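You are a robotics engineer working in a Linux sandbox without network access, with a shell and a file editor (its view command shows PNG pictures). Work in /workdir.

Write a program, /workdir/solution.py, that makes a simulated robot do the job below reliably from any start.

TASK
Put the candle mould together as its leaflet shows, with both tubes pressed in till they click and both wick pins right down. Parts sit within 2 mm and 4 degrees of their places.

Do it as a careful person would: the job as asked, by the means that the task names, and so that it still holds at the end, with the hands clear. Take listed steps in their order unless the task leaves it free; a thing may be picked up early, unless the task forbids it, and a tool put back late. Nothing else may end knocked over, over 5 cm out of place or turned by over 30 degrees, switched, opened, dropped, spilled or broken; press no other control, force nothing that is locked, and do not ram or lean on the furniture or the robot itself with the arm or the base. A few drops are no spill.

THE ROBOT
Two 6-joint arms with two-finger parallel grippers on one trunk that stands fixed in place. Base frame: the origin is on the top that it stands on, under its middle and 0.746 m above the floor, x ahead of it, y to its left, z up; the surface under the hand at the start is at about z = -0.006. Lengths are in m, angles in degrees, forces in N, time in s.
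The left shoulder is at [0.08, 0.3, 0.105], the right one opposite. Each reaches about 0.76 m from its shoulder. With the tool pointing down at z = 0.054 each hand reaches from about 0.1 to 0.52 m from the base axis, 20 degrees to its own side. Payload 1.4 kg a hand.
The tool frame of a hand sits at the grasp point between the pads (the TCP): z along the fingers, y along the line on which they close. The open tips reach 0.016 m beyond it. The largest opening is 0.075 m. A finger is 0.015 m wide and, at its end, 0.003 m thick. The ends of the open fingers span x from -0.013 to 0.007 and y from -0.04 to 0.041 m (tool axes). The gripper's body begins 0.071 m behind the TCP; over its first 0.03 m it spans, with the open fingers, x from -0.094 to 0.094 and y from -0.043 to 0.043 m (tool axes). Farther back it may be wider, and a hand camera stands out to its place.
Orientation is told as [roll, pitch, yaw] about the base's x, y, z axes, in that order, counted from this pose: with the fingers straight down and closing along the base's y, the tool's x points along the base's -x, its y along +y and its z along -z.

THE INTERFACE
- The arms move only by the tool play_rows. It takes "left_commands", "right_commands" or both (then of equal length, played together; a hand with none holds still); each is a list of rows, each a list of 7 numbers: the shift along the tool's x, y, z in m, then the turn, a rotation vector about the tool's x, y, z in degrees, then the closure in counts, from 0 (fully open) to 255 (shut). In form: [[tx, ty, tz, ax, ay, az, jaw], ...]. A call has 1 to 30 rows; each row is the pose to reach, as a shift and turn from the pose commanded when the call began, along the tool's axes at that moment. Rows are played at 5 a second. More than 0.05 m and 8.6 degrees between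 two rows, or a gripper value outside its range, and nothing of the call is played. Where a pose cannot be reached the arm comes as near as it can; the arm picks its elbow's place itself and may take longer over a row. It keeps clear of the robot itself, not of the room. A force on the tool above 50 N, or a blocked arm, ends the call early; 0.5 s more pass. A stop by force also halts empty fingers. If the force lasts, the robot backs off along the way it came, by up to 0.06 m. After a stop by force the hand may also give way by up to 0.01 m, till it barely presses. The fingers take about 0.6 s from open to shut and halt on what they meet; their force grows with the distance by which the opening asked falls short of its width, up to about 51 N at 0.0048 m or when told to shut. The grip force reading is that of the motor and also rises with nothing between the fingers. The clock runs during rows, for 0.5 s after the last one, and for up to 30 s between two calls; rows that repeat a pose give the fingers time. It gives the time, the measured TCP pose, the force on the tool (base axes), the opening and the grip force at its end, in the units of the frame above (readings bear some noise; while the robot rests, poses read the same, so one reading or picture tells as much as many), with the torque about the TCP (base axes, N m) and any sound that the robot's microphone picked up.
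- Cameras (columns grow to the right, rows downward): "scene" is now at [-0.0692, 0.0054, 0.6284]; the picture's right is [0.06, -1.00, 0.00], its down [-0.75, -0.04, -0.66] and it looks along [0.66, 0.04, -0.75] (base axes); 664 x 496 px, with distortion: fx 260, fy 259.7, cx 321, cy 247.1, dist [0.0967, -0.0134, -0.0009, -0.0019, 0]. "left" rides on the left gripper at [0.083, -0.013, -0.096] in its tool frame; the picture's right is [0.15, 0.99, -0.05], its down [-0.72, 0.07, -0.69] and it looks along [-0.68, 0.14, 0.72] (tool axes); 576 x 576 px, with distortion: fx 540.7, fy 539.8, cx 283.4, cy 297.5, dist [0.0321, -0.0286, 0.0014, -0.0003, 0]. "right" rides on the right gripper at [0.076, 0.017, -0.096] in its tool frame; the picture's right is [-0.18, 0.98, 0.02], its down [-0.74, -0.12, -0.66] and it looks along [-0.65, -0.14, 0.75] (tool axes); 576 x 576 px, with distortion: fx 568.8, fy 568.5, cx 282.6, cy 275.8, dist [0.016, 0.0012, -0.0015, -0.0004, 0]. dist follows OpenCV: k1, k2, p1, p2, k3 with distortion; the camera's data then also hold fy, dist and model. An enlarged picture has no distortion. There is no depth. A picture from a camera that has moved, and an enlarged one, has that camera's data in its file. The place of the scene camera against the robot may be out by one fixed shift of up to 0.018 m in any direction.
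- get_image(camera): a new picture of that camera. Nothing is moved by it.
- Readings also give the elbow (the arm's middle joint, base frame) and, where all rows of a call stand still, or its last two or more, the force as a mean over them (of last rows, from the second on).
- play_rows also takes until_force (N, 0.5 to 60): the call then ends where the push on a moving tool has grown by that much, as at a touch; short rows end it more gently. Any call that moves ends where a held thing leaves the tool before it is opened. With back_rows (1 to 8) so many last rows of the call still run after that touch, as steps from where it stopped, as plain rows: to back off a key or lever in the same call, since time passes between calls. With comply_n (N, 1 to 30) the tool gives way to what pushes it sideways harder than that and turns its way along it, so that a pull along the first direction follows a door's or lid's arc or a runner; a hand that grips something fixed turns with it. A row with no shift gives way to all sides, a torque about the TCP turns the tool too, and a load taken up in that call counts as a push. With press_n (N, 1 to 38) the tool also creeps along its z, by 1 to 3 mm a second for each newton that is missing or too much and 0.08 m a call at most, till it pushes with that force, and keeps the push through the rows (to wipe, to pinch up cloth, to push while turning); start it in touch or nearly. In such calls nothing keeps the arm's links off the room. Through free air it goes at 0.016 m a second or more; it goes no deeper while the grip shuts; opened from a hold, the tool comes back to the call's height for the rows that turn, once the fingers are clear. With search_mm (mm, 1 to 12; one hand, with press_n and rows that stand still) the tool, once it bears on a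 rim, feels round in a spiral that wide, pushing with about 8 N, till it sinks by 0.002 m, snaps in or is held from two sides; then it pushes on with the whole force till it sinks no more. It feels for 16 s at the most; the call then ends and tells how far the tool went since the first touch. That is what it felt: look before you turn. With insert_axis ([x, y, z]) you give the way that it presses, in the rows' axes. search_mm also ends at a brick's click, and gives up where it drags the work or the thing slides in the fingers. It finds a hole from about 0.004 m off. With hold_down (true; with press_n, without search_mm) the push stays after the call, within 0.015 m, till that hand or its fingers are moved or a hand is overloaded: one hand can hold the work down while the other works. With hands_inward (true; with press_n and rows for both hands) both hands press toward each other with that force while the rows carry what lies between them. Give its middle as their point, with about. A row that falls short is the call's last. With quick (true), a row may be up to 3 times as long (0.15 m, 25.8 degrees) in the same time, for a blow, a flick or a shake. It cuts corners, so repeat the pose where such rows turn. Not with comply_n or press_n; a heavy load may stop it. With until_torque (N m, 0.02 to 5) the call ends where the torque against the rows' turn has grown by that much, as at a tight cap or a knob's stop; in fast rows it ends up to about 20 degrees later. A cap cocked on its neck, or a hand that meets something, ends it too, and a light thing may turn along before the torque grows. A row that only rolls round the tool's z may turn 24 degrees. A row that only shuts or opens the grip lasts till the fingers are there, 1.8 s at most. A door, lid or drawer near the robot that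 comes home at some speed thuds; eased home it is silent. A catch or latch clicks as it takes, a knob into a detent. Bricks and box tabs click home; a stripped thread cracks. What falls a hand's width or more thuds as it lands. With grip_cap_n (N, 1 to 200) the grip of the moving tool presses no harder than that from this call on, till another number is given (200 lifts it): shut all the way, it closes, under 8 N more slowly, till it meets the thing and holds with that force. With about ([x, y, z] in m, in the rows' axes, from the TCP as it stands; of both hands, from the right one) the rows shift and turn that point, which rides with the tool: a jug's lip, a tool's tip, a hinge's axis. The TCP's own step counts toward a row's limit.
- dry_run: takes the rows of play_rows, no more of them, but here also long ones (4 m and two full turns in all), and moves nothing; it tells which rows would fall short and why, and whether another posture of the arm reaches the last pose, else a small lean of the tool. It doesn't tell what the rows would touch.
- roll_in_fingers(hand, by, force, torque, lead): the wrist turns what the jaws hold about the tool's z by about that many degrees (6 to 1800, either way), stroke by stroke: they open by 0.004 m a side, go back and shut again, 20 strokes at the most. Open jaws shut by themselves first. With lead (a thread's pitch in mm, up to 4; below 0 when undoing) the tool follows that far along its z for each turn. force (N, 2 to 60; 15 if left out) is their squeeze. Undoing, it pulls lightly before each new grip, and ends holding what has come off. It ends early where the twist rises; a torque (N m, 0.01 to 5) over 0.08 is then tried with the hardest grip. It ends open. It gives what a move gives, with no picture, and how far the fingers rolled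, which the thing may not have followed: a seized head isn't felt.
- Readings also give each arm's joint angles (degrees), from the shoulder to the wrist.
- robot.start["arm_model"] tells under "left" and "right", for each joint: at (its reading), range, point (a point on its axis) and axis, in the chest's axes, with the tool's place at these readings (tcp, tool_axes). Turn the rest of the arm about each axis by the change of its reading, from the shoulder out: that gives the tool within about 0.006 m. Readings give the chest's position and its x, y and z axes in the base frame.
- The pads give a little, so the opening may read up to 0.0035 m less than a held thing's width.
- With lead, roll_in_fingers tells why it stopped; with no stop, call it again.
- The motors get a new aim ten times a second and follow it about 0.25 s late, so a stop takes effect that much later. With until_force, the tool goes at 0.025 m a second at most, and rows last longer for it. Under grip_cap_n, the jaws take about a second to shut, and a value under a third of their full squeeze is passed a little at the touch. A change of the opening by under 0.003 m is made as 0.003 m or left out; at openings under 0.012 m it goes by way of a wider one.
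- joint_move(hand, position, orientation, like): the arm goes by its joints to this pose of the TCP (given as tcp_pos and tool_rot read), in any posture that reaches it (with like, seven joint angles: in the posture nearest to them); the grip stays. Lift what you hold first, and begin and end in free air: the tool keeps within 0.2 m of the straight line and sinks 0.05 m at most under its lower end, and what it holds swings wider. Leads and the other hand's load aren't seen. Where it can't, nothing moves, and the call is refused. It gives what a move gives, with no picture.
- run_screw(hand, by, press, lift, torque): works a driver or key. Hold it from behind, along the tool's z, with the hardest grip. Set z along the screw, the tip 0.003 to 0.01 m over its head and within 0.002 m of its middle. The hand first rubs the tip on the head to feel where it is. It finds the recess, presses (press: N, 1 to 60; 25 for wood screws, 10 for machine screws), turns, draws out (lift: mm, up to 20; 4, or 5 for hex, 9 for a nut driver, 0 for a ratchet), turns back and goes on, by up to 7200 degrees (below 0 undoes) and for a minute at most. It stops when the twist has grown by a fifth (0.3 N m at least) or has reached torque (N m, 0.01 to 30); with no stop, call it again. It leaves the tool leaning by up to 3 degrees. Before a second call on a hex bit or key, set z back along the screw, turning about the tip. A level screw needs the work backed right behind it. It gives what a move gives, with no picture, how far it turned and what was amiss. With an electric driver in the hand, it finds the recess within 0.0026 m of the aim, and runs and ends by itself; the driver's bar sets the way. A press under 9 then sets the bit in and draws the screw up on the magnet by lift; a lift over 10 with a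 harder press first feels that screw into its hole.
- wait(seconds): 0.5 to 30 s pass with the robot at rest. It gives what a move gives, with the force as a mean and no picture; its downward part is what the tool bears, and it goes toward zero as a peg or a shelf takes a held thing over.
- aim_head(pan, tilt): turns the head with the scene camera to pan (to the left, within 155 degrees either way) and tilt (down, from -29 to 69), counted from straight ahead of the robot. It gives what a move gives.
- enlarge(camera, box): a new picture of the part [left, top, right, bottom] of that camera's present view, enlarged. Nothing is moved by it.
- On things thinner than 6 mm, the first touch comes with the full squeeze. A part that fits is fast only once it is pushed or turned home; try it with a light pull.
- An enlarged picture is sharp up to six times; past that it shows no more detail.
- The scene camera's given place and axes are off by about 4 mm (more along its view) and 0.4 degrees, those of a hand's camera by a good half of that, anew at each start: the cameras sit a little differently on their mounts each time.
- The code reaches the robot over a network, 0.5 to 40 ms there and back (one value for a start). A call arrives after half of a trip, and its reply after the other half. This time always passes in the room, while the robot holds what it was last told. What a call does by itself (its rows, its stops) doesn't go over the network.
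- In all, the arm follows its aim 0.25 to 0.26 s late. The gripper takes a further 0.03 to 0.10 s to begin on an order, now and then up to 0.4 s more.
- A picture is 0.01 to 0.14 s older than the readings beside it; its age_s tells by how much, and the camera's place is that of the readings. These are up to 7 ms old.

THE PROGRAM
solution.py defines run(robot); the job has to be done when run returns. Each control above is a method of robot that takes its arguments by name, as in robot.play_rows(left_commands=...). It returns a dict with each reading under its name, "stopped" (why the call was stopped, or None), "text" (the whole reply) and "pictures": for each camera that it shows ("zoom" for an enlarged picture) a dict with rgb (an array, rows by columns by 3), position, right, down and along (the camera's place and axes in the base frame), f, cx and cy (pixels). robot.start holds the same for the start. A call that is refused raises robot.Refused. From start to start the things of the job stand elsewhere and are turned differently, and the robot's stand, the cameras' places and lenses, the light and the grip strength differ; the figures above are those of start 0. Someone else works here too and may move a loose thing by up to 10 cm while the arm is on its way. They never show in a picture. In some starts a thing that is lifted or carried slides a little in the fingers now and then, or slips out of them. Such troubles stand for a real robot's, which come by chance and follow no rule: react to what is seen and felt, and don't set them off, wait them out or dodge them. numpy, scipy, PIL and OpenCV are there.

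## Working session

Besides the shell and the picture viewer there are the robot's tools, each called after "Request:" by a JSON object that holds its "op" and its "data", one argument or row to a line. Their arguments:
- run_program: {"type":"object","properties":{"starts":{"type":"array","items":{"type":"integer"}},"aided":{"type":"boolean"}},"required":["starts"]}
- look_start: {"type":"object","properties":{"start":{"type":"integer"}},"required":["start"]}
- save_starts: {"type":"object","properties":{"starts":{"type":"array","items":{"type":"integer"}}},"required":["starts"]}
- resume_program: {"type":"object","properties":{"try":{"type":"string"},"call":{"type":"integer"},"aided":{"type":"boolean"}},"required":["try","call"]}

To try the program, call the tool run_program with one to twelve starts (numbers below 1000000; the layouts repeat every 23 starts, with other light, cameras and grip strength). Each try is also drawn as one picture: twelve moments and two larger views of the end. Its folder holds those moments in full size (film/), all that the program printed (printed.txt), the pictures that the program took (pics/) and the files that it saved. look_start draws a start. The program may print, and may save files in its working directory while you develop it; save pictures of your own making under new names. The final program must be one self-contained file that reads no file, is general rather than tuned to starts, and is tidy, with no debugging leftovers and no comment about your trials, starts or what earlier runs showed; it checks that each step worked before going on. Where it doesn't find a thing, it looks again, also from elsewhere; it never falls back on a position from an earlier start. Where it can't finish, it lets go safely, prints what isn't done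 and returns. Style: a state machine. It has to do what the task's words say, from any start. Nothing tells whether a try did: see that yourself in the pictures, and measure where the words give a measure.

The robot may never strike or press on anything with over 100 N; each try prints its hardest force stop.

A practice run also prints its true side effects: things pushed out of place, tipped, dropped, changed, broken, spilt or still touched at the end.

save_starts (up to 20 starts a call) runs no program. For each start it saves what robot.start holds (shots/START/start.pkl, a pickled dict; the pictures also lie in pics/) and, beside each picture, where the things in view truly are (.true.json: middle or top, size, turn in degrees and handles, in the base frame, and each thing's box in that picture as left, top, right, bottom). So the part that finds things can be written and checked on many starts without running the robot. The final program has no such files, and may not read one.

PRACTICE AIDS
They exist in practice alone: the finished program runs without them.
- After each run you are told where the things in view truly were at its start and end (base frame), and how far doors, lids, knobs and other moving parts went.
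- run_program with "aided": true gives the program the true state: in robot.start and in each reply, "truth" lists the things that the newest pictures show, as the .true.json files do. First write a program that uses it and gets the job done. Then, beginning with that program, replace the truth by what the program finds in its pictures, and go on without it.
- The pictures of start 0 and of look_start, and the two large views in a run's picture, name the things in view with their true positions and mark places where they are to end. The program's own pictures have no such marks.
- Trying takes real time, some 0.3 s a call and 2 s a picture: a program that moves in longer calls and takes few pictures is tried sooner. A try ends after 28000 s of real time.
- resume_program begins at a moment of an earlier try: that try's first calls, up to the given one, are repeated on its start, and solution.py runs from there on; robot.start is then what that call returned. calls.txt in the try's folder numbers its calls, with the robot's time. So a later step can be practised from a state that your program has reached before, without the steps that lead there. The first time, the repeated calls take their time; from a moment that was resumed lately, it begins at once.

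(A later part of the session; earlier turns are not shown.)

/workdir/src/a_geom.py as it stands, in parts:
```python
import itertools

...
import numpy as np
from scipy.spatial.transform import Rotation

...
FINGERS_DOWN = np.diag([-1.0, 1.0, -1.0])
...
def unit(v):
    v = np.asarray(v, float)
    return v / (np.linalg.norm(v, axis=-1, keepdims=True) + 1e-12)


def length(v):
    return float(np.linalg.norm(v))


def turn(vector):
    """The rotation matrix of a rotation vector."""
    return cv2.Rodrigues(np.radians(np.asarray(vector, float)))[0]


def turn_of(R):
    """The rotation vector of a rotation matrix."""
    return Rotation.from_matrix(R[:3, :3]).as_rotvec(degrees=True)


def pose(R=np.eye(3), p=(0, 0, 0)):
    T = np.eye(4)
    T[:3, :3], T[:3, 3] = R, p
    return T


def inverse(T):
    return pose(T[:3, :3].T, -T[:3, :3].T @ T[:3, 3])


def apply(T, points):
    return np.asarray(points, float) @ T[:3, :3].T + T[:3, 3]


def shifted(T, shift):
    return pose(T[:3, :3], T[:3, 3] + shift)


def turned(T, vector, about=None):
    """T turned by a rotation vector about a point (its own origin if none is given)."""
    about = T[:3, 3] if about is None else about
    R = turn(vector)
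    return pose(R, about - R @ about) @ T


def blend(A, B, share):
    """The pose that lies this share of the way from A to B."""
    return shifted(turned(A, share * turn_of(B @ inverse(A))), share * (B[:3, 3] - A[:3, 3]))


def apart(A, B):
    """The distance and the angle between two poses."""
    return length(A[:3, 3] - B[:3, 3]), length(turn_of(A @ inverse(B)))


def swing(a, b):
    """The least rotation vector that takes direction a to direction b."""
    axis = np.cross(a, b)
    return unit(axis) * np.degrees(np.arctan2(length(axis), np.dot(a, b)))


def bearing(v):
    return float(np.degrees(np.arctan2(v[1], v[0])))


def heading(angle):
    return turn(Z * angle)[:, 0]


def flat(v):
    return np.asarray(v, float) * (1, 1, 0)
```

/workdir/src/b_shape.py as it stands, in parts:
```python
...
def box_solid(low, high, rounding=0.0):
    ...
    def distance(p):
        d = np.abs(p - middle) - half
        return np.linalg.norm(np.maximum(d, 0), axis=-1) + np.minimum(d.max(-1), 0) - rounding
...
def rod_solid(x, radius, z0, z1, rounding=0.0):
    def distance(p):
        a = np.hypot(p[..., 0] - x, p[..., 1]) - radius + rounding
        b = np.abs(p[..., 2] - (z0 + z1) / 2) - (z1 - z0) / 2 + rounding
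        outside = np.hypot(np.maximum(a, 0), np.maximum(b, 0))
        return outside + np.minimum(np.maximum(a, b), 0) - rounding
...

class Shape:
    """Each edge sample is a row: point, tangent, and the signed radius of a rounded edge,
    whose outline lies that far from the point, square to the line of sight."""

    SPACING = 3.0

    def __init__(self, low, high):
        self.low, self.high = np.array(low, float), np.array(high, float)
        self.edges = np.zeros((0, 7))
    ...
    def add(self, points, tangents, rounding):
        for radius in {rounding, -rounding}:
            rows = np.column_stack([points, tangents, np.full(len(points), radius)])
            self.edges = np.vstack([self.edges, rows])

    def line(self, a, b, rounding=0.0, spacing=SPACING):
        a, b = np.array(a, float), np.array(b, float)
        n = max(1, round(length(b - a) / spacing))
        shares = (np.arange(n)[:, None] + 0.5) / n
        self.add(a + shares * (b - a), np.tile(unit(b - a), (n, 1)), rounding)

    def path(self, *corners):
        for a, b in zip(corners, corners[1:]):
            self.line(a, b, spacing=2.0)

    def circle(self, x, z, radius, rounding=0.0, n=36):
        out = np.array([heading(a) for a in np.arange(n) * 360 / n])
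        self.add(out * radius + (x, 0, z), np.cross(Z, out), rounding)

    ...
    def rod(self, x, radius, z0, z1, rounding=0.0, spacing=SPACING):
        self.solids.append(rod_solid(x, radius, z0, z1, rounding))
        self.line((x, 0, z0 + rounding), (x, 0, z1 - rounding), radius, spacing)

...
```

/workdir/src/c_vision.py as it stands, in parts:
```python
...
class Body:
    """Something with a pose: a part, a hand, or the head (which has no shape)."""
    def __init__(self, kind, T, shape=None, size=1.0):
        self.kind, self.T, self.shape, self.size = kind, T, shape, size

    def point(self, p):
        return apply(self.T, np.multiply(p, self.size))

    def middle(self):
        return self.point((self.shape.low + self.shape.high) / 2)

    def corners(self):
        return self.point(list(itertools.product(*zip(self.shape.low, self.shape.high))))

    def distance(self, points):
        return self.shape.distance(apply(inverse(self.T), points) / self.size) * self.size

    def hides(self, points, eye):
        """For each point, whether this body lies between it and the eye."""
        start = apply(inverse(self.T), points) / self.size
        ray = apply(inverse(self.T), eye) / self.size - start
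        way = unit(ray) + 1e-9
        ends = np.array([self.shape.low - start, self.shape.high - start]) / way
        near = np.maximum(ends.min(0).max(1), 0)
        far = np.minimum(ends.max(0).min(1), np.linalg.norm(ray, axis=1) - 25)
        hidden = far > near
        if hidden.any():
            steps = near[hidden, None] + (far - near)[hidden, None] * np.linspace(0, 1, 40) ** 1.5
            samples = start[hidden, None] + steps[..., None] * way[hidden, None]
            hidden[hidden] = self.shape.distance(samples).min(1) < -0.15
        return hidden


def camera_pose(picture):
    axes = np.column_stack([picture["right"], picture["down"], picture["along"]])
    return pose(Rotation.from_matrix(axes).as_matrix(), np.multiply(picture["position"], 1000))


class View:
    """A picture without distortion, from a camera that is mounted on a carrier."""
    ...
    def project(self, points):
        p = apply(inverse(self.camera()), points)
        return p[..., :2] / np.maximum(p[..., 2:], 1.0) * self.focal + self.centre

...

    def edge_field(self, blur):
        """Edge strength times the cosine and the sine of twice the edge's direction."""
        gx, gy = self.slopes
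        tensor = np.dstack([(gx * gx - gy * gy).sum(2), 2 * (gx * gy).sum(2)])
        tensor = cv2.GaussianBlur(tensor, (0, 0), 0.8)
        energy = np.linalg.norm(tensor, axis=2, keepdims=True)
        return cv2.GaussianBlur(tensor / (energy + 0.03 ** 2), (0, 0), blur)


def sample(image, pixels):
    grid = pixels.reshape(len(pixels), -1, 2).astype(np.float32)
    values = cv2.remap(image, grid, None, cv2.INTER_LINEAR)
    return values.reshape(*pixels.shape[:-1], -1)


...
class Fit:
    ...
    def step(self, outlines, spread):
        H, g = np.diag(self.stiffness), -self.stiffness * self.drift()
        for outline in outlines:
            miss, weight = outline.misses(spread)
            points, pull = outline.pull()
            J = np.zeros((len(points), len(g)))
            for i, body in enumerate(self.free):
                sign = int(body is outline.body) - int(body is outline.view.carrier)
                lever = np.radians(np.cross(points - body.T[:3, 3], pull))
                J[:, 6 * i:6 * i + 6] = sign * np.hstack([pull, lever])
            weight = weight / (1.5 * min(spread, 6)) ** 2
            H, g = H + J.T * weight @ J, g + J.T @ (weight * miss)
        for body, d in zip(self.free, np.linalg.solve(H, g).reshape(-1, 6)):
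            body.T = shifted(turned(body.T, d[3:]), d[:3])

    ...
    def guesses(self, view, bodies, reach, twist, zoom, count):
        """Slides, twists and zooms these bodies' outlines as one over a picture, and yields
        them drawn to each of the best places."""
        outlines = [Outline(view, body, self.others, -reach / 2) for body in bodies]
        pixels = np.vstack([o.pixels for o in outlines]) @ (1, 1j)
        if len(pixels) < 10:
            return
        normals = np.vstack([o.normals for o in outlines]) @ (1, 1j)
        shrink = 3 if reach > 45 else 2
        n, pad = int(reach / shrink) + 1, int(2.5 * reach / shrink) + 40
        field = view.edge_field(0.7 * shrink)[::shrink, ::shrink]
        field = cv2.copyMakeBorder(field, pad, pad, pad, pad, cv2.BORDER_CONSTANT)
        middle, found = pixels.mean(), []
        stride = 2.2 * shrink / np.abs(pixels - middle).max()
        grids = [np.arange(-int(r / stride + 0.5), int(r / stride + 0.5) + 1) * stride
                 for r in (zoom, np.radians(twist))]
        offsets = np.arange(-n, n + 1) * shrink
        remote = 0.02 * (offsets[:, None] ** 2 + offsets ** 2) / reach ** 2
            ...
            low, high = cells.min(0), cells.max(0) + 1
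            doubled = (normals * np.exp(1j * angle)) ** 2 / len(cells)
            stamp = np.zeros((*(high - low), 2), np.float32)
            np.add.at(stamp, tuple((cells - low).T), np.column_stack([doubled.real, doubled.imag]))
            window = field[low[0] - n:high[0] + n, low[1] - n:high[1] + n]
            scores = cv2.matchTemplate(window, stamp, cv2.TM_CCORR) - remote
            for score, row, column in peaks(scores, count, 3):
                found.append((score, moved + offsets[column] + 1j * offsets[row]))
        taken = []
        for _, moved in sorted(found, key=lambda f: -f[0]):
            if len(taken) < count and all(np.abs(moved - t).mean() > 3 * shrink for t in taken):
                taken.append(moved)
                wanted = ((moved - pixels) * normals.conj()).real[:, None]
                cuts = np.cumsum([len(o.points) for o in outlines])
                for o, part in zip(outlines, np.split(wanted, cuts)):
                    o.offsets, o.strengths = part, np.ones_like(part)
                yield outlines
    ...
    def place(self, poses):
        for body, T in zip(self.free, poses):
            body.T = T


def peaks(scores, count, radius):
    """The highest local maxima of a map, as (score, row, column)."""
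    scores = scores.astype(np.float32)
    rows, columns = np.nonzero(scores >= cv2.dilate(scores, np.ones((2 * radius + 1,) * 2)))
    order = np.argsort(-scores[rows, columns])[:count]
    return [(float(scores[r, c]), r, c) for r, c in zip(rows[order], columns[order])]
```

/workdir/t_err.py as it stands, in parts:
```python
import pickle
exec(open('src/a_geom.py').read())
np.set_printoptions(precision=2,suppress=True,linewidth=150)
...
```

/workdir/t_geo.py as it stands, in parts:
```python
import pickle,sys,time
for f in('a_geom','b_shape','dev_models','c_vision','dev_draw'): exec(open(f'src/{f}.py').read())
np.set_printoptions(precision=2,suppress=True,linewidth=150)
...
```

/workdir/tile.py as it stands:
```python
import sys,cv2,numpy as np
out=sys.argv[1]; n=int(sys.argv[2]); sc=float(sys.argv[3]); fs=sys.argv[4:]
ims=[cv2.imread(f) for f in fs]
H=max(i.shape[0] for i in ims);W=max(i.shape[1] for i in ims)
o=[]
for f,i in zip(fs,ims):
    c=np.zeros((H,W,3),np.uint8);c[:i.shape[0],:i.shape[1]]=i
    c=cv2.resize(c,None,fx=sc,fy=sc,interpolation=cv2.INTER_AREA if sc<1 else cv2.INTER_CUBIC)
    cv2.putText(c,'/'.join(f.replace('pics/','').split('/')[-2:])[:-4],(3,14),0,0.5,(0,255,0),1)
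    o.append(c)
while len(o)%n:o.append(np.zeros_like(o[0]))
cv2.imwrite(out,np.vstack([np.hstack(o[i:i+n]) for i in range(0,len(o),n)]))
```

View /workdir/v/a.jpg

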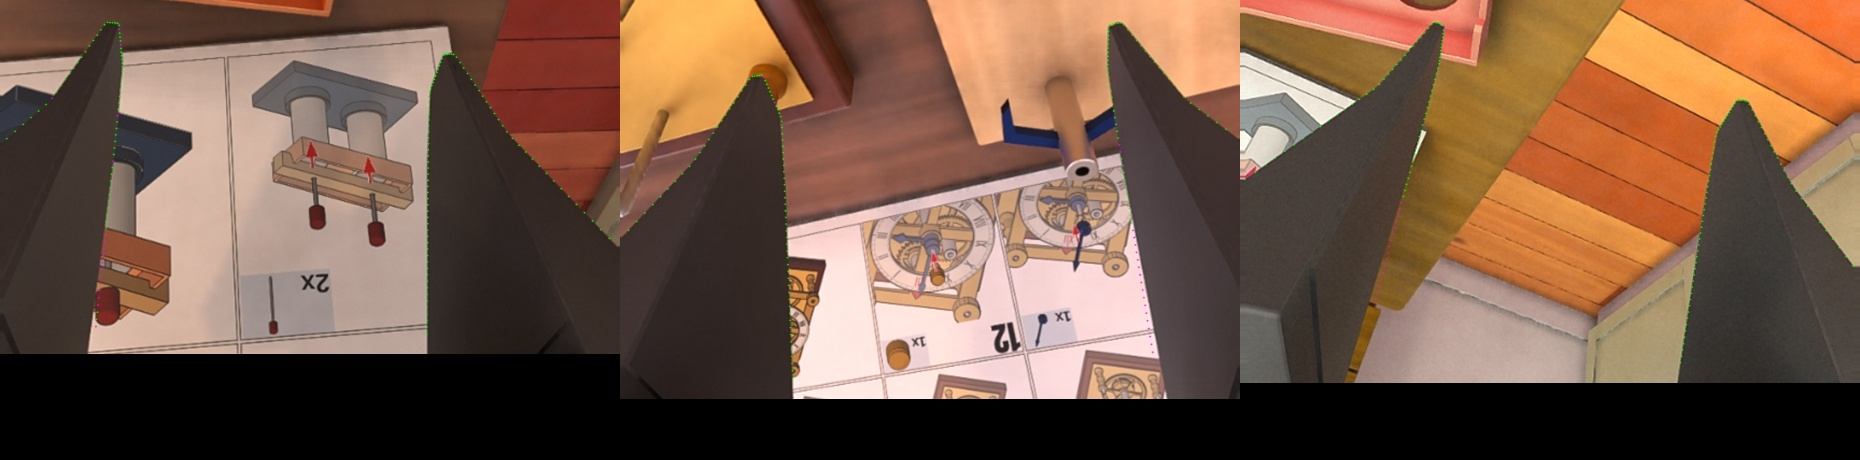

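```bash
cd /workdir; cp src/c_vision.py src/dev_vision_old.py; sed -i "s/'c_vision'/'dev_vision_old'/" t_geo.py
cat > src/b2_models.py <<'E'

# Nominal measures of the kit. All parts share one size factor, which is measured.
PITCH = 34.0                      # from the middle of foot, pan and bridge to each hole
FOOT_TOP, SOCKET_TOP = 14.0, 26.0
TUBE_TOP, COLLAR_TOP = 81.0, 74.0
PAN_TOP, NOTCH = 21.7, 14.5
BRIDGE_TOP, BRIDGE_UNDERSIDE = 17.9, 6.0
PIN_TOP, KNOB = 120.0, 99.9


def foot_shape():
    s = Shape((-75, -40, 0), (75, 40, SOCKET_TOP))
    s.box((-74.9, -39.8, 0), (74.9, 39.8, FOOT_TOP + 0.1), 4.0)
    for x in (-PITCH, PITCH):
        s.rod(x, 22.6, FOOT_TOP, 25.0)
        s.hollows += [rod_solid(x, 18.2, FOOT_TOP, 40), rod_solid(x, 19.2, 24, 40)]
        for z, radius in ((FOOT_TOP + 0.1, 22.6), (25, 22.6), (24, 18.2), (FOOT_TOP + 0.1, 18.2)):
            s.circle(x, z, radius)
    return s


def tube_shape():
    s = Shape((-21, -21, 0), (21, 21, TUBE_TOP))
    s.rod(0, 18, 0, 77, spacing=2)
    s.rod(0, 20.85, 71, COLLAR_TOP)
    s.solids.append(rod_solid(0, 16.9, 0, TUBE_TOP))
    s.hollows.append(rod_solid(0, 15.7, TUBE_TOP - 3, 99))
    for z, radius in ((0, 18), (71, 20.85), (COLLAR_TOP, 20.85), (COLLAR_TOP, 18),
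                      (TUBE_TOP, 16.9), (TUBE_TOP, 15.7)):
        s.circle(0, z, radius)
    return s


def pan_shape():
    s = Shape((-64, -28, 0), (64, 28, PAN_TOP))
    s.solids.append(box_solid(s.low, s.high))
    s.hollows += [box_solid((-61, -25, 4), (61, 25, 40)),
                  box_solid((-70, -8.5, NOTCH), (70, 8.5, 40)),
                  box_solid((-70, -10.4, 19.9), (70, 10.4, 40))]
    for a in (-1, 1):
        s.hollows.append(rod_solid(a * PITCH, 18.4, -9, 9))
        for x, y, z in ((64, 28, 0), (61, 25, 4)):
            s.circle(a * PITCH, z, 18.4)
            for level in (z, PAN_TOP):
                s.line((-x, a * y, level), (x, a * y, level))
            end = ((0, z), (y, z), (y, PAN_TOP), (10.4, PAN_TOP), (8.5, 19.9), (8.5, NOTCH),
                   (0, NOTCH))
            for b in (-1, 1):
                s.path(*[(a * x, b * across, up) for across, up in end])
    return s


def bridge_shape():
    s = Shape((-76, -8, 0), (76, 8, BRIDGE_TOP))
    s.solids.append(box_solid(s.low, s.high))
    s.hollows += [box_solid((-64.5, -20, -9), (64.5, 20, BRIDGE_UNDERSIDE)),
                  box_solid((-66.3, -20, -9), (66.3, 20, 3))]
    side = ((0, BRIDGE_TOP), (76, BRIDGE_TOP), (76, 0), (66.3, 0), (64.5, 3),
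            (64.5, BRIDGE_UNDERSIDE), (0, BRIDGE_UNDERSIDE))
    for a in (-1, 1):
        for z in (BRIDGE_UNDERSIDE, BRIDGE_TOP):
            s.circle(a * PITCH, z, 2.45, n=20)
        for z in (0, BRIDGE_TOP):
            s.line((a * 76, -8, z), (a * 76, 8, z), spacing=1.5)
        for b in (-1, 1):
            s.path(*[(a * x, b * 8, z) for x, z in side])
    return s


def pin_shape():
    s = Shape((-7.3, -7.3, 0), (7.3, 7.3, PIN_TOP))
    s.rod(0, 1.8, 0, KNOB, spacing=1.5)
    s.rod(0, 7.3, KNOB, PIN_TOP, 2.3, spacing=1)
    for z in (KNOB + 2.3, PIN_TOP - 2.3):
        s.circle(0, z, 5.0, 2.3)
    return s


def block_shape():
    s = Shape((-50, -28, 0), (50, 28, 40))
    s.box((-49.8, -27.8, 0), (49.8, 27.8, 6.2), 1.0)
    s.box((-45, -20, 6.2), (45, 20, 39.8))
    return s


def block_of(low, high):
    s = Shape(low, high)
    s.box(low, high)
    return s


def fingers_shape(opening):
    """The outline of the fingers as the hand's own camera sees it, in the tool's axes."""
    s = Shape((-92, -43, -80), (4, 43, -71))
    s.solids.append(box_solid(s.low, s.high))
    back = ((2.7, 14.8), (4.85, 2.5), (7.6, -12.5), (13.95, -27.5), (20.2, -42.5), (23.8, -52.5))
    for y in (-opening / 2, opening / 2):
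        s.line((-6.8, y, 14.8), (-42, y, -32.5), spacing=1.5)
        s.line((-6.8, y, 14.8), (5.7, y, 14.8), spacing=1)
        s.line((5.7, y, 14.8), (5.7, y + np.sign(y) * 2.7, 14.8), spacing=0.5)
        s.path(*[(5.7, y + np.sign(y) * thickness, z) for thickness, z in back])
    return s


def hand_shape(opening, camera):
    """Fingers, gripper body and camera, in the tool's axes."""
    s = Shape((-96, -66, -195), (110, 66, 16))
    sections = ((15.5, -7.5, 3), (-12, -33, 8), (-36, -56, 18), (-54, -94, 25), (-71, -94, 25))
    for side in (-1, 1):
        rings = np.array([[(x, side * (opening / 2 + y), z) for x in (6.5, far) for y in (0, thick)]
                          for z, far, thick in sections])
        s.solids += [hull_solid(rings[:2]), hull_solid(rings[1:])]
        for corner in range(4):
            s.path(*rings[:, corner])
    s.box((-94, -43, -95), (6, 43, -68))
    s.rod(-44, 30, -195, -95)
    s.box(camera - 19, camera + 19, 14)
    return s


SHAPES = {"foot": foot_shape(), "tube": tube_shape(), "pan": pan_shape(),
          "bridge": bridge_shape(), "block": block_shape(), "pin": pin_shape()}

E
python3 - <<'E'
s=open('src/a_geom.py').read()
s=s.replace("from scipy.spatial.transform","from scipy.spatial import ConvexHull\nfrom scipy.spatial.transform")
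open('src/a_geom.py','w').write(s)
s=open('src/b_shape.py').read()
s=s.replace('''class Shape:''','''def hull_solid(corners):
    faces = np.unique(ConvexHull(np.reshape(corners, (-1, 3))).equations.round(6), axis=0)
    return lambda p: (p @ faces[:, :3].T + faces[:, 3]).max(-1)


class Shape:''')
open('src/b_shape.py','w').write(s)
s=open('src/c_vision.py').read()
s=s.replace('''        self.kind, self.T, self.shape, self.size = kind, T, shape, size

''','''        self.kind, self.T, self.shape, self.size = kind, T, shape, size
        self.riders = []

    def at(self, T):
        return Body(self.kind, T, self.shape, self.size)

    def move(self, T):
        """Takes this pose, and the parts that are built onto it go along."""
        for rider in self.riders:
            rider.T = T @ np.linalg.inv(self.T) @ rider.T
        self.T = T

''')
s=s.replace('''    def hides(self''','''    def balls(self):
        edges = self.shape.edges[::3]
        return self.point(edges[:, :3]), np.abs(edges[:, 6]) * self.size

    def height(self):
        """How far its lowest point is over the table."""
        centres, radii = self.balls()
        return float((centres[:, 2] - radii).min())

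    def gap(self, other):
        """About how far it is from another body."""
        a, b = self.corners(), other.corners()
        rough = length(np.maximum(np.maximum(a.min(0) - b.max(0), b.min(0) - a.max(0)), 0))
        if rough > 40:
            return rough
        return float(min((body.distance(centres) - radii).min() for body, (centres, radii)
                         in ((self, other.balls()), (other, self.balls()))))

    def hides(self''')
s=s.replace('''    def edge_field(self, blur):
        """Edge strength times the cosine and the sine of twice the edge's direction."""''','''    def from_above(self, point, half):
        """The picture as the camera would take it looking straight down, a pixel to a
        millimetre at the level of the point, which is in its middle."""
        camera = self.camera()
        x, y, z = point - camera[:3, 3]
        steps = np.arange(-half, half + 1.0)
        plane = point + steps[None, :, None] * X - steps[:, None, None] * Y
        rgb = cv2.remap(self.rgb, self.project(plane).astype(np.float32), None, cv2.INTER_LINEAR)
        picture = {"rgb": rgb, "f": -z, "cx": half - x, "cy": half + y}
        return View(picture, Body("camera", pose(turn(X * 180), camera[:3, 3])), np.eye(4))

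    def edge_field(self, shrink):
        """Edge strength times the cosine and the sine of twice the edge's direction."""''')
s=s.replace('''        return cv2.GaussianBlur(tensor / (energy + 0.03 ** 2), (0, 0), blur)
''','''        field = cv2.GaussianBlur(tensor / (energy + 0.03 ** 2), (0, 0), 0.7 * shrink)
        return field[::shrink, ::shrink]
''')
s=s.replace('''def sample(image, pixels):''','''def correlate(field, pixels, normals, n):
    """How well an outline (as complex numbers) meets an edge field at each shift up to n."""
    cells = np.rint(np.column_stack([pixels.real, pixels.imag])).astype(int)
    low, span = cells.min(0), np.ptp(cells, axis=0) + 1
    doubled = normals ** 2 / len(cells)
    stamp = np.zeros((*span[::-1], 2), np.float32)
    np.add.at(stamp, tuple((cells - low).T[::-1]), np.column_stack([doubled.real, doubled.imag]))
    window = cv2.warpAffine(field, np.column_stack([np.eye(2), n - low]), (span + 2 * n).tolist())
    return cv2.matchTemplate(window, stamp, cv2.TM_CCORR)


def peaks(scores, count):
    """The highest local maxima of such a map, as (score, shift as a complex number)."""
    scores, n = scores.astype(np.float32), len(scores) // 2
    rows, columns = np.nonzero(scores >= cv2.dilate(scores, np.ones((7, 7))))
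    order = np.argsort(-scores[rows, columns])[:count]
    return [(float(scores[r, c]), complex(c - n, r - n))
            for r, c in zip(rows[order], columns[order])]


def sample(image, pixels):''')
s=s[:s.rindex('\ndef peaks(scores, count, radius)')]
a=s.index('        n, pad = int(reach / shrink)');b=s.index('        taken = []')
s=s[:a]+'''        n, field = int(reach / shrink) + 1, view.edge_field(shrink)
        middle, found = pixels.mean(), []
        stride = 2.2 * shrink / np.abs(pixels - middle).max()
        grids = [np.arange(-round(r / stride), round(r / stride) + 1) * stride
                 for r in (zoom, np.radians(twist))]
        squares = np.linspace(-1, 1, 2 * n + 1) ** 2
        for grow, angle in itertools.product(*grids):
            moved = middle + (pixels - middle) * np.exp(grow + 1j * angle)
            scores = correlate(field, moved / shrink, normals * np.exp(1j * angle), n)
            scores -= 0.02 * (squares[:, None] + squares)
            found += [(score, moved + shift * shrink) for score, shift in peaks(scores, count)]
'''+s[b:]
s=s.replace('''                sign = int(body is outline.body) - int(body is outline.view.carrier)
''','''                sign = (outline.body in [body] + body.riders) - (body is outline.view.carrier)
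                if not sign:
                    continue
''')
s=s.replace('body.T = shifted(turned(body.T, d[3:]), d[:3])','body.move(shifted(turned(body.T, d[3:]), d[:3]))').replace('''zip(self.free, poses):
            body.T = T''','''zip(self.free, poses):
            body.move(T)''')
open('src/c_vision.py','w').write(s)
E
cat > src/d_arm.py <<'E'

# --------------------------------------------------------------------------
# The robot
# --------------------------------------------------------------------------

class Setback(Exception):
    """A step did not go as planned; the job takes stock and tries again."""


class Link:
    """Calls the robot and keeps its newest readings."""

    def __init__(self, robot):
        self.robot, self.start = robot, robot.start
        self.reading = robot.start
        self.clicks = 0

    def call(self, control, **arguments):
        try:
            reply = getattr(self.robot, control)(**arguments)
        except self.robot.Refused as refusal:
            raise Setback(f"{control} was refused: {refusal}") from refusal
        if "left_tcp_pos" in reply:
            self.reading = reply
            self.clicks += "click" in reply["text"]
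        return reply

    def view(self, camera, carrier, mount, points=None, margin=0.0):
        """A new picture; enlarged to show these points and a margin (mm) round them."""
        if points is None:
            return View(self.call("get_image", camera=camera)["pictures"][camera], carrier, mount)
        lens = self.start["pictures"][camera]
        extent = np.array(lens["rgb"].shape[1::-1])
        p = apply(inverse(carrier.T @ mount), points)
        depth = np.maximum(p[:, 2:], 20)
        slopes = p[:, :2] / depth
        r2 = np.minimum((slopes ** 2).sum(1, keepdims=True), 2)
        k1, k2 = lens.get("dist", (0, 0))[:2]
        pixels = slopes * (1 + k1 * r2 + k2 * r2 ** 2) * lens["f"] + (lens["cx"], lens["cy"])
        span = np.ptp(pixels, axis=0) + 2 * margin * lens["f"] / depth.mean()
        half = extent / 2 * np.clip((span / extent).max(), 1 / 6, 1)
        middle = np.clip((pixels.min(0) + pixels.max(0)) / 2, half, extent - half)
        box = np.rint([*(middle - half), *(middle + half)]).astype(int).tolist()
        return View(self.call("enlarge", camera=camera, box=box)["pictures"]["zoom"], carrier, mount)


class Arm:
    """One arm. Its poses are true poses in the room: the joint readings are corrected by
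    offsets, and the base by a shift, which are learnt from the hand camera's pictures."""

    JOINTS = [0, 1, 3, 4, 5, 6]
    WIDEST = 75.0

    def __init__(self, link, side):
        self.link, self.side = link, side
        model = {key: np.array(value, float) for key, value in link.start["arm_model"][side].items()}
        chest = pose(np.transpose(link.start["chest axes"]),
                     np.multiply(link.start["chest position"], 1000))
        self.home, self.limits = model["at"][self.JOINTS], model["range"][self.JOINTS]
        self.pivots = apply(chest, model["point"][self.JOINTS] * 1000)
        self.axes = unit(model["axis"][self.JOINTS] @ chest[:3, :3].T)
        tool_axes = Rotation.from_matrix(model["tool_axes"].T).as_matrix()
        self.home_tool = chest @ pose(tool_axes, model["tcp"] * 1000)
        self.mount = inverse(self.read_pose()) @ camera_pose(link.start["pictures"][side])
        self.offsets, self.shift = np.zeros(6), np.zeros(3)
        self.sightings = []
        self.jaw = 0

    # Readings

    def read(self, name):
        return np.array(self.link.reading[f"{self.side}_{name}"], float)

    def read_pose(self):
        R = Rotation.from_euler("xyz", self.read("tool_rot"), degrees=True).as_matrix()
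        return pose(R @ FINGERS_DOWN, self.read("tcp_pos") * 1000)

    def opening(self):
        return float(self.read("width")) * 1000

    def joints(self):
        return self.solve(self.read_pose(), self.read("joint angles")[self.JOINTS])[0]

    # Kinematics

    def links(self, q):
        """How each link has moved from its place at the start."""
        moves = [np.eye(4)]
        for axis, pivot, angle in zip(self.axes, self.pivots, q - self.home):
            R = turn(axis * angle)
            moves.append(moves[-1] @ pose(R, pivot - R @ pivot))
        return np.array(moves[1:])

    def forward(self, q):
        """The tool's pose as it would be read, and its shift and turn per degree of each joint."""
        links = self.links(q)
        T = links[-1] @ self.home_tool
        axes = np.einsum("nij,nj->ni", links[:, :3, :3], self.axes)
        pivots = np.einsum("nij,nj->ni", links[:, :3, :3], self.pivots) + links[:, :3, 3]
        return T, np.hstack([np.radians(np.cross(axes, T[:3, 3] - pivots)), axes]).T

    def solve(self, goal, q):
        for _ in range(15):
            T, J = self.forward(q)
            error = np.concatenate([goal[:3, 3] - T[:3, 3], turn_of(goal @ inverse(T))])
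            if length(error) < 0.01:
                return q, True
            step = np.linalg.solve(J.T @ J + 1e-4 * np.eye(6), J.T @ error)
            q = q + step * min(1, 30 / np.abs(step).max())
        return q, False

    def tool(self, q=None):
        q = self.joints() if q is None else q
        return shifted(self.forward(q + self.offsets)[0], self.shift)

    def outward(self, point):
        return unit(flat(point - self.pivots[0] - self.shift))

    def posture(self, T):
        """The joint readings for a tool pose, and how far they stay from their limits."""
        q = self.home + (self.axes[0, 2] * bearing(self.outward(T[:3, 3])), 0, 20, 0, 0, 0)
        q, solved = self.solve(shifted(T, -self.shift), q)
        q = q - self.offsets
        room = np.minimum(q - self.limits[:, 0], self.limits[:, 1] - q).min()
        return q, room if solved else -90.0

    def leaning(self, T):
        """The posture for a tool pose, with the fingers leant outward as far as it needs."""
        axis = np.cross(self.outward(T[:3, 3]), Z)
        for lean in range(0, 50, 4):
            q, room = self.posture(turned(T, axis * lean))
            if room > 1.5:
                return q
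        return None

    def hand(self, T, opening=None):
        opening = round(self.opening() if opening is None else opening)
        return Body("hand", T, cached_hand(opening, tuple(self.mount[:3, 3].round())))

    def bodies(self, q=None, opening=None):
        """Hand, wrist and forearm."""
        q = self.joints() if q is None else q
        links = [shifted(T, self.shift) for T in self.links(q + self.offsets)]
        forearm = turn(swing(X, self.pivots[3] - self.pivots[2]))
        return [self.hand(links[5] @ self.home_tool, opening),
                Body("wrist", links[3] @ pose(p=self.pivots[4]), WRIST),
                Body("forearm", links[2] @ pose(forearm, self.pivots[2]), FOREARM)]

    def view(self, points=None, margin=0.0):
        return self.link.view(self.side, self.hand(self.tool()), self.mount, points, margin)

    # Motion

    def play(self, steps, **options):
        rows = [[*map(float, T[:3, 3] / 1000), *map(float, turn_of(T)), self.jaw] for T in steps]
        return self.link.call("play_rows", **{f"{self.side}_commands": rows}, **options)["stopped"]

    def follow(self, postures, stride=25.0, **options):
        """Goes through these postures in rows of at most stride mm. Gives why it stopped, if so."""
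        track = [self.joints()]
        for goal in postures:
            start = track[-1]
            poses = [self.forward(start + s * (goal - start))[0] for s in np.linspace(0, 1, 9)]
            shift, angle = 8 * np.max([apart(a, b) for a, b in zip(poses, poses[1:])], axis=0)
            n = int(1.3 * max(shift / stride, angle / min(7, stride / 2))) + 1
            shares = np.arange(1, n + 1) / n
            shares -= 0.3 * np.sin(2 * np.pi * shares) / (2 * np.pi)
            track += [start + s * (goal - start) for s in shares]
        for i in range(0, len(track) - 1, 30):
            here, *ahead = [self.forward(q)[0] for q in track[i:i + 31]]
            stopped = self.play([inverse(here) @ T for T in ahead], **options)
            if stopped:
                return stopped
        return None

    def glide(self, *goals, stride=10.0, **options):
        """Moves the tool along straight lines."""
        poses = [self.tool()]
        for goal in goals:
            n = int(apart(poses[-1], goal)[0] / 15) + 1
            poses += [blend(poses[-1], goal, (i + 1) / n) for i in range(n)]
        postures = [self.leaning(T) for T in poses[1:]]
        if any(q is None for q in postures):
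            raise Setback(f"a pose is out of the {self.side} arm's reach")
        return self.follow(postures, stride, **options)

    def open_to(self, opening, **options):
        self.jaw = int(np.clip(round(255 * (1 - opening / self.WIDEST)), 0, 255))
        self.play([np.eye(4)] * 3, **options)


WRIST = block_of((-75, -40, -38), (56, 40, 110))
FOREARM = block_of((0, -35, -35), (240, 35, 45))


@functools.lru_cache(maxsize=None)
def cached_hand(opening, camera):
    return hand_shape(opening, np.array(camera))


def aimed(azimuth, tilt, spin=0.0):
    """A tool orientation: fingers tilted from straight down toward an azimuth, then spun."""
    return turn(Z * azimuth) @ turn(-Y * tilt) @ FINGERS_DOWN @ turn(Z * spin)

E
sed -i 's/^import itertools/import functools\nimport itertools/' src/a_geom.py
cat > build.sh <<'E'
#!/bin/bash
# usage: build.sh [extra files appended]
cd /workdir
cat src/a_geom.py src/b_shape.py src/b2_models.py src/c_vision.py src/d_arm.py $(ls src/e_*.py src/f_*.py src/g_*.py 2>/dev/null) "$@" > solution.py
python3 -c "import ast;ast.parse(open('solution.py').read())"
E
chmod +x build.sh
cat > x_over.py <<'E'
import pickle
def run(robot):
    link=Link(robot);arms=[Arm(link,s) for s in('left','right')]
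    for a in arms:
        g=np.sign(a.pivots[0,1])
        qs=[a.posture(pose(aimed(az,30),a.pivots[0]*(1,1,0)+heading(az)*240+Z*240)) for az in(0,40*g)]
        st=a.follow([q for q,r in qs],40);print(qs[1],st,a.joints())
    link.call('aim_head',pan=15,tilt=56)
    raw=link.call('get_image',camera='scene')
    head=Body('head',camera_pose(raw['pictures']['scene']))
    v=link.view('scene',head,np.eye(4),np.array([(100,-230,0),(130,450,0),(560,-200,130),(540,440,90)]))
    pickle.dump((raw['truth'],raw['pictures']['scene'],head.T,dict(rgb=v.rgb,f=v.focal[0],cx=v.centre[0],cy=v.centre[1])),open('over.pkl','wb'))
E
./build.sh x_over.py
```

```text
(no output)
```

Request:
{"op": "run_program", "data": {
  "starts": [16,21,19,22],
  "aided": true
}}

```text
start 16: the program ran to its end; ended at 8 s after 5 calls; force stops 0; side effects: none; picture: runs/008_start16/film.png
truly, at the start (base frame, m): candle mould foot middle [0.283, 0.099, 0.009], turned -73.0 degrees; copper pouring pan middle [0.467, 0.265, 0.007], turned -110.0 degrees; wooden wick bridge middle [0.282, -0.041, 0.005], turned -36.0 degrees; wick pin middle [0.442, 0.069, 0.062], turned -108.0 degrees; wick pin middle [0.425, 0.024, 0.062], turned -113.0 degrees; tin mould tube middle [0.267, 0.244, 0.037], turned -139.0 degrees; tin mould tube middle [0.217, 0.35, 0.037], turned -73.0 degrees; blue steel anchor middle [0.392, -0.274, 0.031], turned -95.0 degrees; small wheel middle [0.311, -0.269, 0.031], turned -95.0 degrees; escape wheel middle [0.4, -0.189, 0.031], turned -95.0 degrees; minute wheel middle [0.319, -0.181, 0.031], turned -95.0 degrees; peg board middle [0.304, -0.224, 0.011], turned -95.0 degrees; clockwork leaflet middle [0.549, -0.451, 0.122], turned -95.0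 degrees; great wheel middle [0.224, -0.217, 0.031], turned -95.0 degrees; clock back plate middle [0.24, -0.417, 0.052], turned -92.0 degrees; wick pin block middle [0.434, 0.045, 0.016], turned -23.0 degrees
truly, at the end (base frame, m): candle mould foot middle [0.283, 0.099, 0.009], turned -73.0 degrees; copper pouring pan middle [0.467, 0.265, 0.007], turned -110.0 degrees; wooden wick bridge middle [0.282, -0.041, 0.005], turned -36.0 degrees; wick pin middle [0.442, 0.069, 0.062], turned -108.0 degrees; wick pin middle [0.425, 0.024, 0.062], turned -113.0 degrees; tin mould tube middle [0.267, 0.244, 0.037], turned -139.0 degrees; tin mould tube middle [0.217, 0.35, 0.037], turned -73.0 degrees; clock back plate middle [0.24, -0.417, 0.052], turned -92.0 degrees; small wheel middle [0.311, -0.269, 0.031], turned -95.0 degrees; clock dial middle [0.301, -0.632, 0.002], turned -87.0 degrees; blue steel anchor middle [0.392, -0.274, 0.031], turned -95.0 degrees; great wheel middle [0.224, -0.217, 0.031], turned -95.0 degrees; peg board middle [0.304, -0.224, 0.011], turned -95.0 degrees; clockwork leaflet middle [0.549, -0.451, 0.122], turned -95.0 degrees; minute wheel middle [0.319, -0.181, 0.031], turned -95.0 degrees; clock front plate middle [0.283, -0.764, 0.016], turned -95.0 degrees
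(array([-4.00040269e+01, -1.90782357e+01,  9.56294828e+01,  7.34528674e+01,
        8.99926219e+01, -9.62700092e-03]), np.float64(14.547132613804663)) None [-40.014311   -18.93861835  95.25579765  73.98591516  90.13892204
  -0.27914144]
(array([-4.00145544e+01, -1.90741391e+01,  9.56180397e+01,  7.34570047e+01,
        8.99953004e+01, -1.22655897e-02]), np.float64(14.542995330856584)) None [-39.63907411 -19.32627897  95.84881027  73.4804933   90.38303798
   0.48614344]

start 21: the program ran to its end; ended at 8 s after 5 calls; force stops 0; side effects: none; picture: runs/008_start21/film.png
truly, at the start (base frame, m): candle mould foot middle [0.228, 0.093, 0.007], turned -81.0 degrees; copper pouring pan middle [0.382, 0.227, 0.005], turned -57.0 degrees; wooden wick bridge middle [0.309, -0.074, 0.003], turned 9.0 degrees; wick pin middle [0.381, 0.103, 0.06], turned -122.0 degrees; wick pin middle [0.355, 0.061, 0.06], turned -122.0 degrees; tin mould tube middle [0.205, 0.28, 0.034], turned -115.0 degrees; tin mould tube middle [0.364, 0.373, 0.034], turned -61.0 degrees; small wheel middle [0.358, -0.246, 0.031], turned -84.0 degrees; blue steel anchor middle [0.442, -0.235, 0.031], turned -84.0 degrees; clock back plate middle [0.383, -0.41, 0.052], turned -79.0 degrees; peg board middle [0.342, -0.201, 0.009], turned -84.0 degrees; escape wheel middle [0.434, -0.146, 0.031], turned -84.0 degrees; minute wheel middle [0.349, -0.153, 0.031], turned -84.0 degrees; great wheel middle [0.258, -0.21, 0.031], turned -84.0 degrees; candle mould leaflet middle [0.56, 0.147, 0.123], turned -86.0 degrees; wick pin block middle [0.366, 0.083, 0.014], turned -32.0 degrees
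truly, at the end (base frame, m): candle mould foot middle [0.228, 0.093, 0.007], turned -81.0 degrees; copper pouring pan middle [0.382, 0.227, 0.005], turned -57.0 degrees; wooden wick bridge middle [0.309, -0.074, 0.003], turned 9.0 degrees; wick pin middle [0.381, 0.103, 0.06], turned -122.0 degrees; wick pin middle [0.355, 0.061, 0.06], turned -122.0 degrees; tin mould tube middle [0.205, 0.28, 0.034], turned -115.0 degrees; tin mould tube middle [0.364, 0.373, 0.034], turned -61.0 degrees; clock back plate middle [0.383, -0.41, 0.052], turned -79.0 degrees; small wheel middle [0.358, -0.246, 0.031], turned -84.0 degrees; great wheel middle [0.258, -0.21, 0.031], turned -84.0 degrees; clock dial middle [0.445, -0.569, -0.001], turned -50.0 degrees; peg board middle [0.342, -0.201, 0.009], turned -84.0 degrees; blue steel anchor middle [0.442, -0.235, 0.031], turned -84.0 degrees; minute wheel middle [0.349, -0.153, 0.031], turned -84.0 degrees; escape wheel middle [0.434, -0.146, 0.031], turned -84.0 degrees; clock front plate middle [0.423, -0.735, 0.015], turned -84.0 degrees
(array([-4.00063665e+01, -1.90518569e+01,  9.55119774e+01,  7.35276092e+01,
        8.99979897e+01, -3.65727586e-05]), np.float64(14.47239081655411)) None [-39.81549263 -18.99006073  95.3713672   73.60676312  90.14341562
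   0.25186012]
(array([-3.99944052e+01, -1.90730402e+01,  9.55268679e+01,  7.35416734e+01,
        8.99954641e+01,  1.69626796e-03]), np.float64(14.458326613078071)) None [-39.82506193 -18.93452152  95.34737733  73.28371971  89.7277504
  -0.4564784 ]

start 19: the program ran to its end; ended at 8 s after 5 calls; force stops 0; side effects: none; picture: runs/008_start19/film.png
truly, at the start (base frame, m): candle mould foot middle [0.282, 0.058, 0.012], turned -103.0 degrees; copper pouring pan middle [0.438, 0.268, 0.01], turned -70.0 degrees; wooden wick bridge middle [0.231, -0.093, 0.008], turned 7.0 degrees; wick pin middle [0.436, 0.096, 0.066], turned -84.0 degrees; wick pin middle [0.441, 0.046, 0.066], turned -84.0 degrees; tin mould tube middle [0.353, 0.214, 0.04], turned -73.0 degrees; tin mould tube middle [0.272, 0.231, 0.04], turned -108.0 degrees; blue steel anchor middle [0.397, -0.295, 0.039], turned -96.0 degrees; small wheel middle [0.309, -0.288, 0.037], turned -96.0 degrees; escape wheel middle [0.408, -0.203, 0.037], turned -96.0 degrees; minute wheel middle [0.32, -0.191, 0.037], turned -96.0 degrees; peg board middle [0.302, -0.238, 0.015], turned -96.0 degrees; great wheel middle [0.215, -0.229, 0.037], turned -96.0 degrees; clockwork leaflet middle [0.542, -0.47, 0.137], turned -96.0 degrees; clock back plate middle [0.255, -0.454, 0.058], turned -89.0 degrees; wick pin block middle [0.436, 0.071, 0.019], turned 6.0 degrees
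truly, at the end (base frame, m): candle mould foot middle [0.282, 0.058, 0.012], turned -103.0 degrees; copper pouring pan middle [0.438, 0.268, 0.01], turned -70.0 degrees; wooden wick bridge middle [0.231, -0.093, 0.008], turned 7.0 degrees; wick pin middle [0.436, 0.096, 0.066], turned -84.0 degrees; wick pin middle [0.441, 0.046, 0.066], turned -84.0 degrees; tin mould tube middle [0.353, 0.214, 0.04], turned -73.0 degrees; tin mould tube middle [0.272, 0.231, 0.04], turned -108.0 degrees; clock back plate middle [0.255, -0.454, 0.058], turned -89.0 degrees; small wheel middle [0.309, -0.288, 0.037], turned -96.0 degrees; blue steel anchor middle [0.397, -0.295, 0.039], turned -96.0 degrees; great wheel middle [0.215, -0.229, 0.037], turned -96.0 degrees; peg board middle [0.302, -0.238, 0.015], turned -96.0 degrees; clockwork leaflet middle [0.542, -0.47, 0.137], turned -96.0 degrees; clock dial middle [0.34, -0.659, 0.005], turned -99.0 degrees; minute wheel middle [0.32, -0.191, 0.037], turned -96.0 degrees; escape wheel middle [0.408, -0.203, 0.037], turned -96.0 degrees
(array([-3.99963658e+01, -1.90676104e+01,  9.55566429e+01,  7.35089388e+01,
        9.00042270e+01,  1.76913763e-03]), np.float64(14.491061164954885)) None [-3.98078408e+01 -1.93616672e+01  9.59269039e+01  7.33321707e+01
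  9.02481277e+01 -9.44960949e-02]
(array([-3.99989706e+01, -1.90604086e+01,  9.55663774e+01,  7.34962613e+01,
        8.99988075e+01,  7.14976552e-03]), np.float64(14.503738671027094)) None [-39.91816959 -18.46797711  94.81841832  73.85248503  89.79047574
  -0.35661781]

start 22: the program ran to its end; ended at 8 s after 5 calls; force stops 0; side effects: none; picture: runs/008_start22/film.png
truly, at the start (base frame, m): candle mould foot middle [0.348, 0.078, 0.007], turned -84.0 degrees; copper pouring pan middle [0.415, 0.263, 0.005], turned -81.0 degrees; wooden wick bridge middle [0.326, -0.102, 0.003], turned 13.0 degrees; wick pin middle [0.484, 0.048, 0.061], turned -87.0 degrees; wick pin middle [0.487, -0.003, 0.061], turned -87.0 degrees; tin mould tube middle [0.278, 0.225, 0.035], turned -63.0 degrees; tin mould tube middle [0.34, 0.309, 0.035], turned -67.0 degrees; small wheel middle [0.37, -0.293, 0.031], turned -91.0 degrees; blue steel anchor middle [0.457, -0.292, 0.029], turned -91.0 degrees; minute wheel middle [0.371, -0.198, 0.031], turned -91.0 degrees; peg board middle [0.358, -0.245, 0.009], turned -91.0 degrees; escape wheel middle [0.458, -0.201, 0.031], turned -91.0 degrees; great wheel middle [0.272, -0.244, 0.031], turned -91.0 degrees; clock back plate middle [0.35, -0.45, 0.052], turned -91.0 degrees; clockwork leaflet middle [0.619, -0.453, 0.128], turned -91.0 degrees; candle mould leaflet middle [0.631, 0.117, 0.128], turned -90.0 degrees
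truly, at the end (base frame, m): candle mould foot middle [0.348, 0.078, 0.007], turned -84.0 degrees; copper pouring pan middle [0.415, 0.263, 0.005], turned -81.0 degrees; wooden wick bridge middle [0.326, -0.102, 0.003], turned 13.0 degrees; wick pin middle [0.484, 0.048, 0.061], turned -87.0 degrees; wick pin middle [0.487, -0.003, 0.061], turned -87.0 degrees; tin mould tube middle [0.278, 0.225, 0.035], turned -63.0 degrees; tin mould tube middle [0.34, 0.309, 0.035], turned -67.0 degrees; clock back plate middle [0.35, -0.45, 0.052], turned -91.0 degrees; small wheel middle [0.37, -0.293, 0.031], turned -91.0 degrees; great wheel middle [0.272, -0.244, 0.031], turned -91.0 degrees; peg board middle [0.358, -0.245, 0.009], turned -91.0 degrees; clock dial middle [0.417, -0.64, -0.001], turned -125.0 degrees; blue steel anchor middle [0.457, -0.292, 0.029], turned -91.0 degrees; minute wheel middle [0.371, -0.198, 0.031], turned -91.0 degrees; escape wheel middle [0.458, -0.201, 0.031], turned -91.0 degrees; clockwork leaflet middle [0.619, -0.453, 0.128], turned -91.0 degrees
(array([-3.99850108e+01, -1.90547773e+01,  9.55248035e+01,  7.35340895e+01,
        9.00081870e+01,  1.23392631e-02]), np.float64(14.465910477108281)) None [-39.89082656 -18.8884689   95.44723361  73.44598069  89.80525426
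  -0.33910633]
(array([-3.99976213e+01, -1.90611946e+01,  9.55380170e+01,  7.35269645e+01,
        9.00052209e+01,  4.59201438e-03]), np.float64(14.473035466825337)) None [-39.6797573  -18.77435955  95.17080927  73.70779271  90.26397392
   0.10679122]
```

```bash
cd /workdir; python3 tile.py v/a.jpg 3 0.9 runs/008_start{16,21,19,22}/pics/*zoom.png runs/008_start{16,19}/pics/00[1-9]_scene.png
```

```text
(no output)
```

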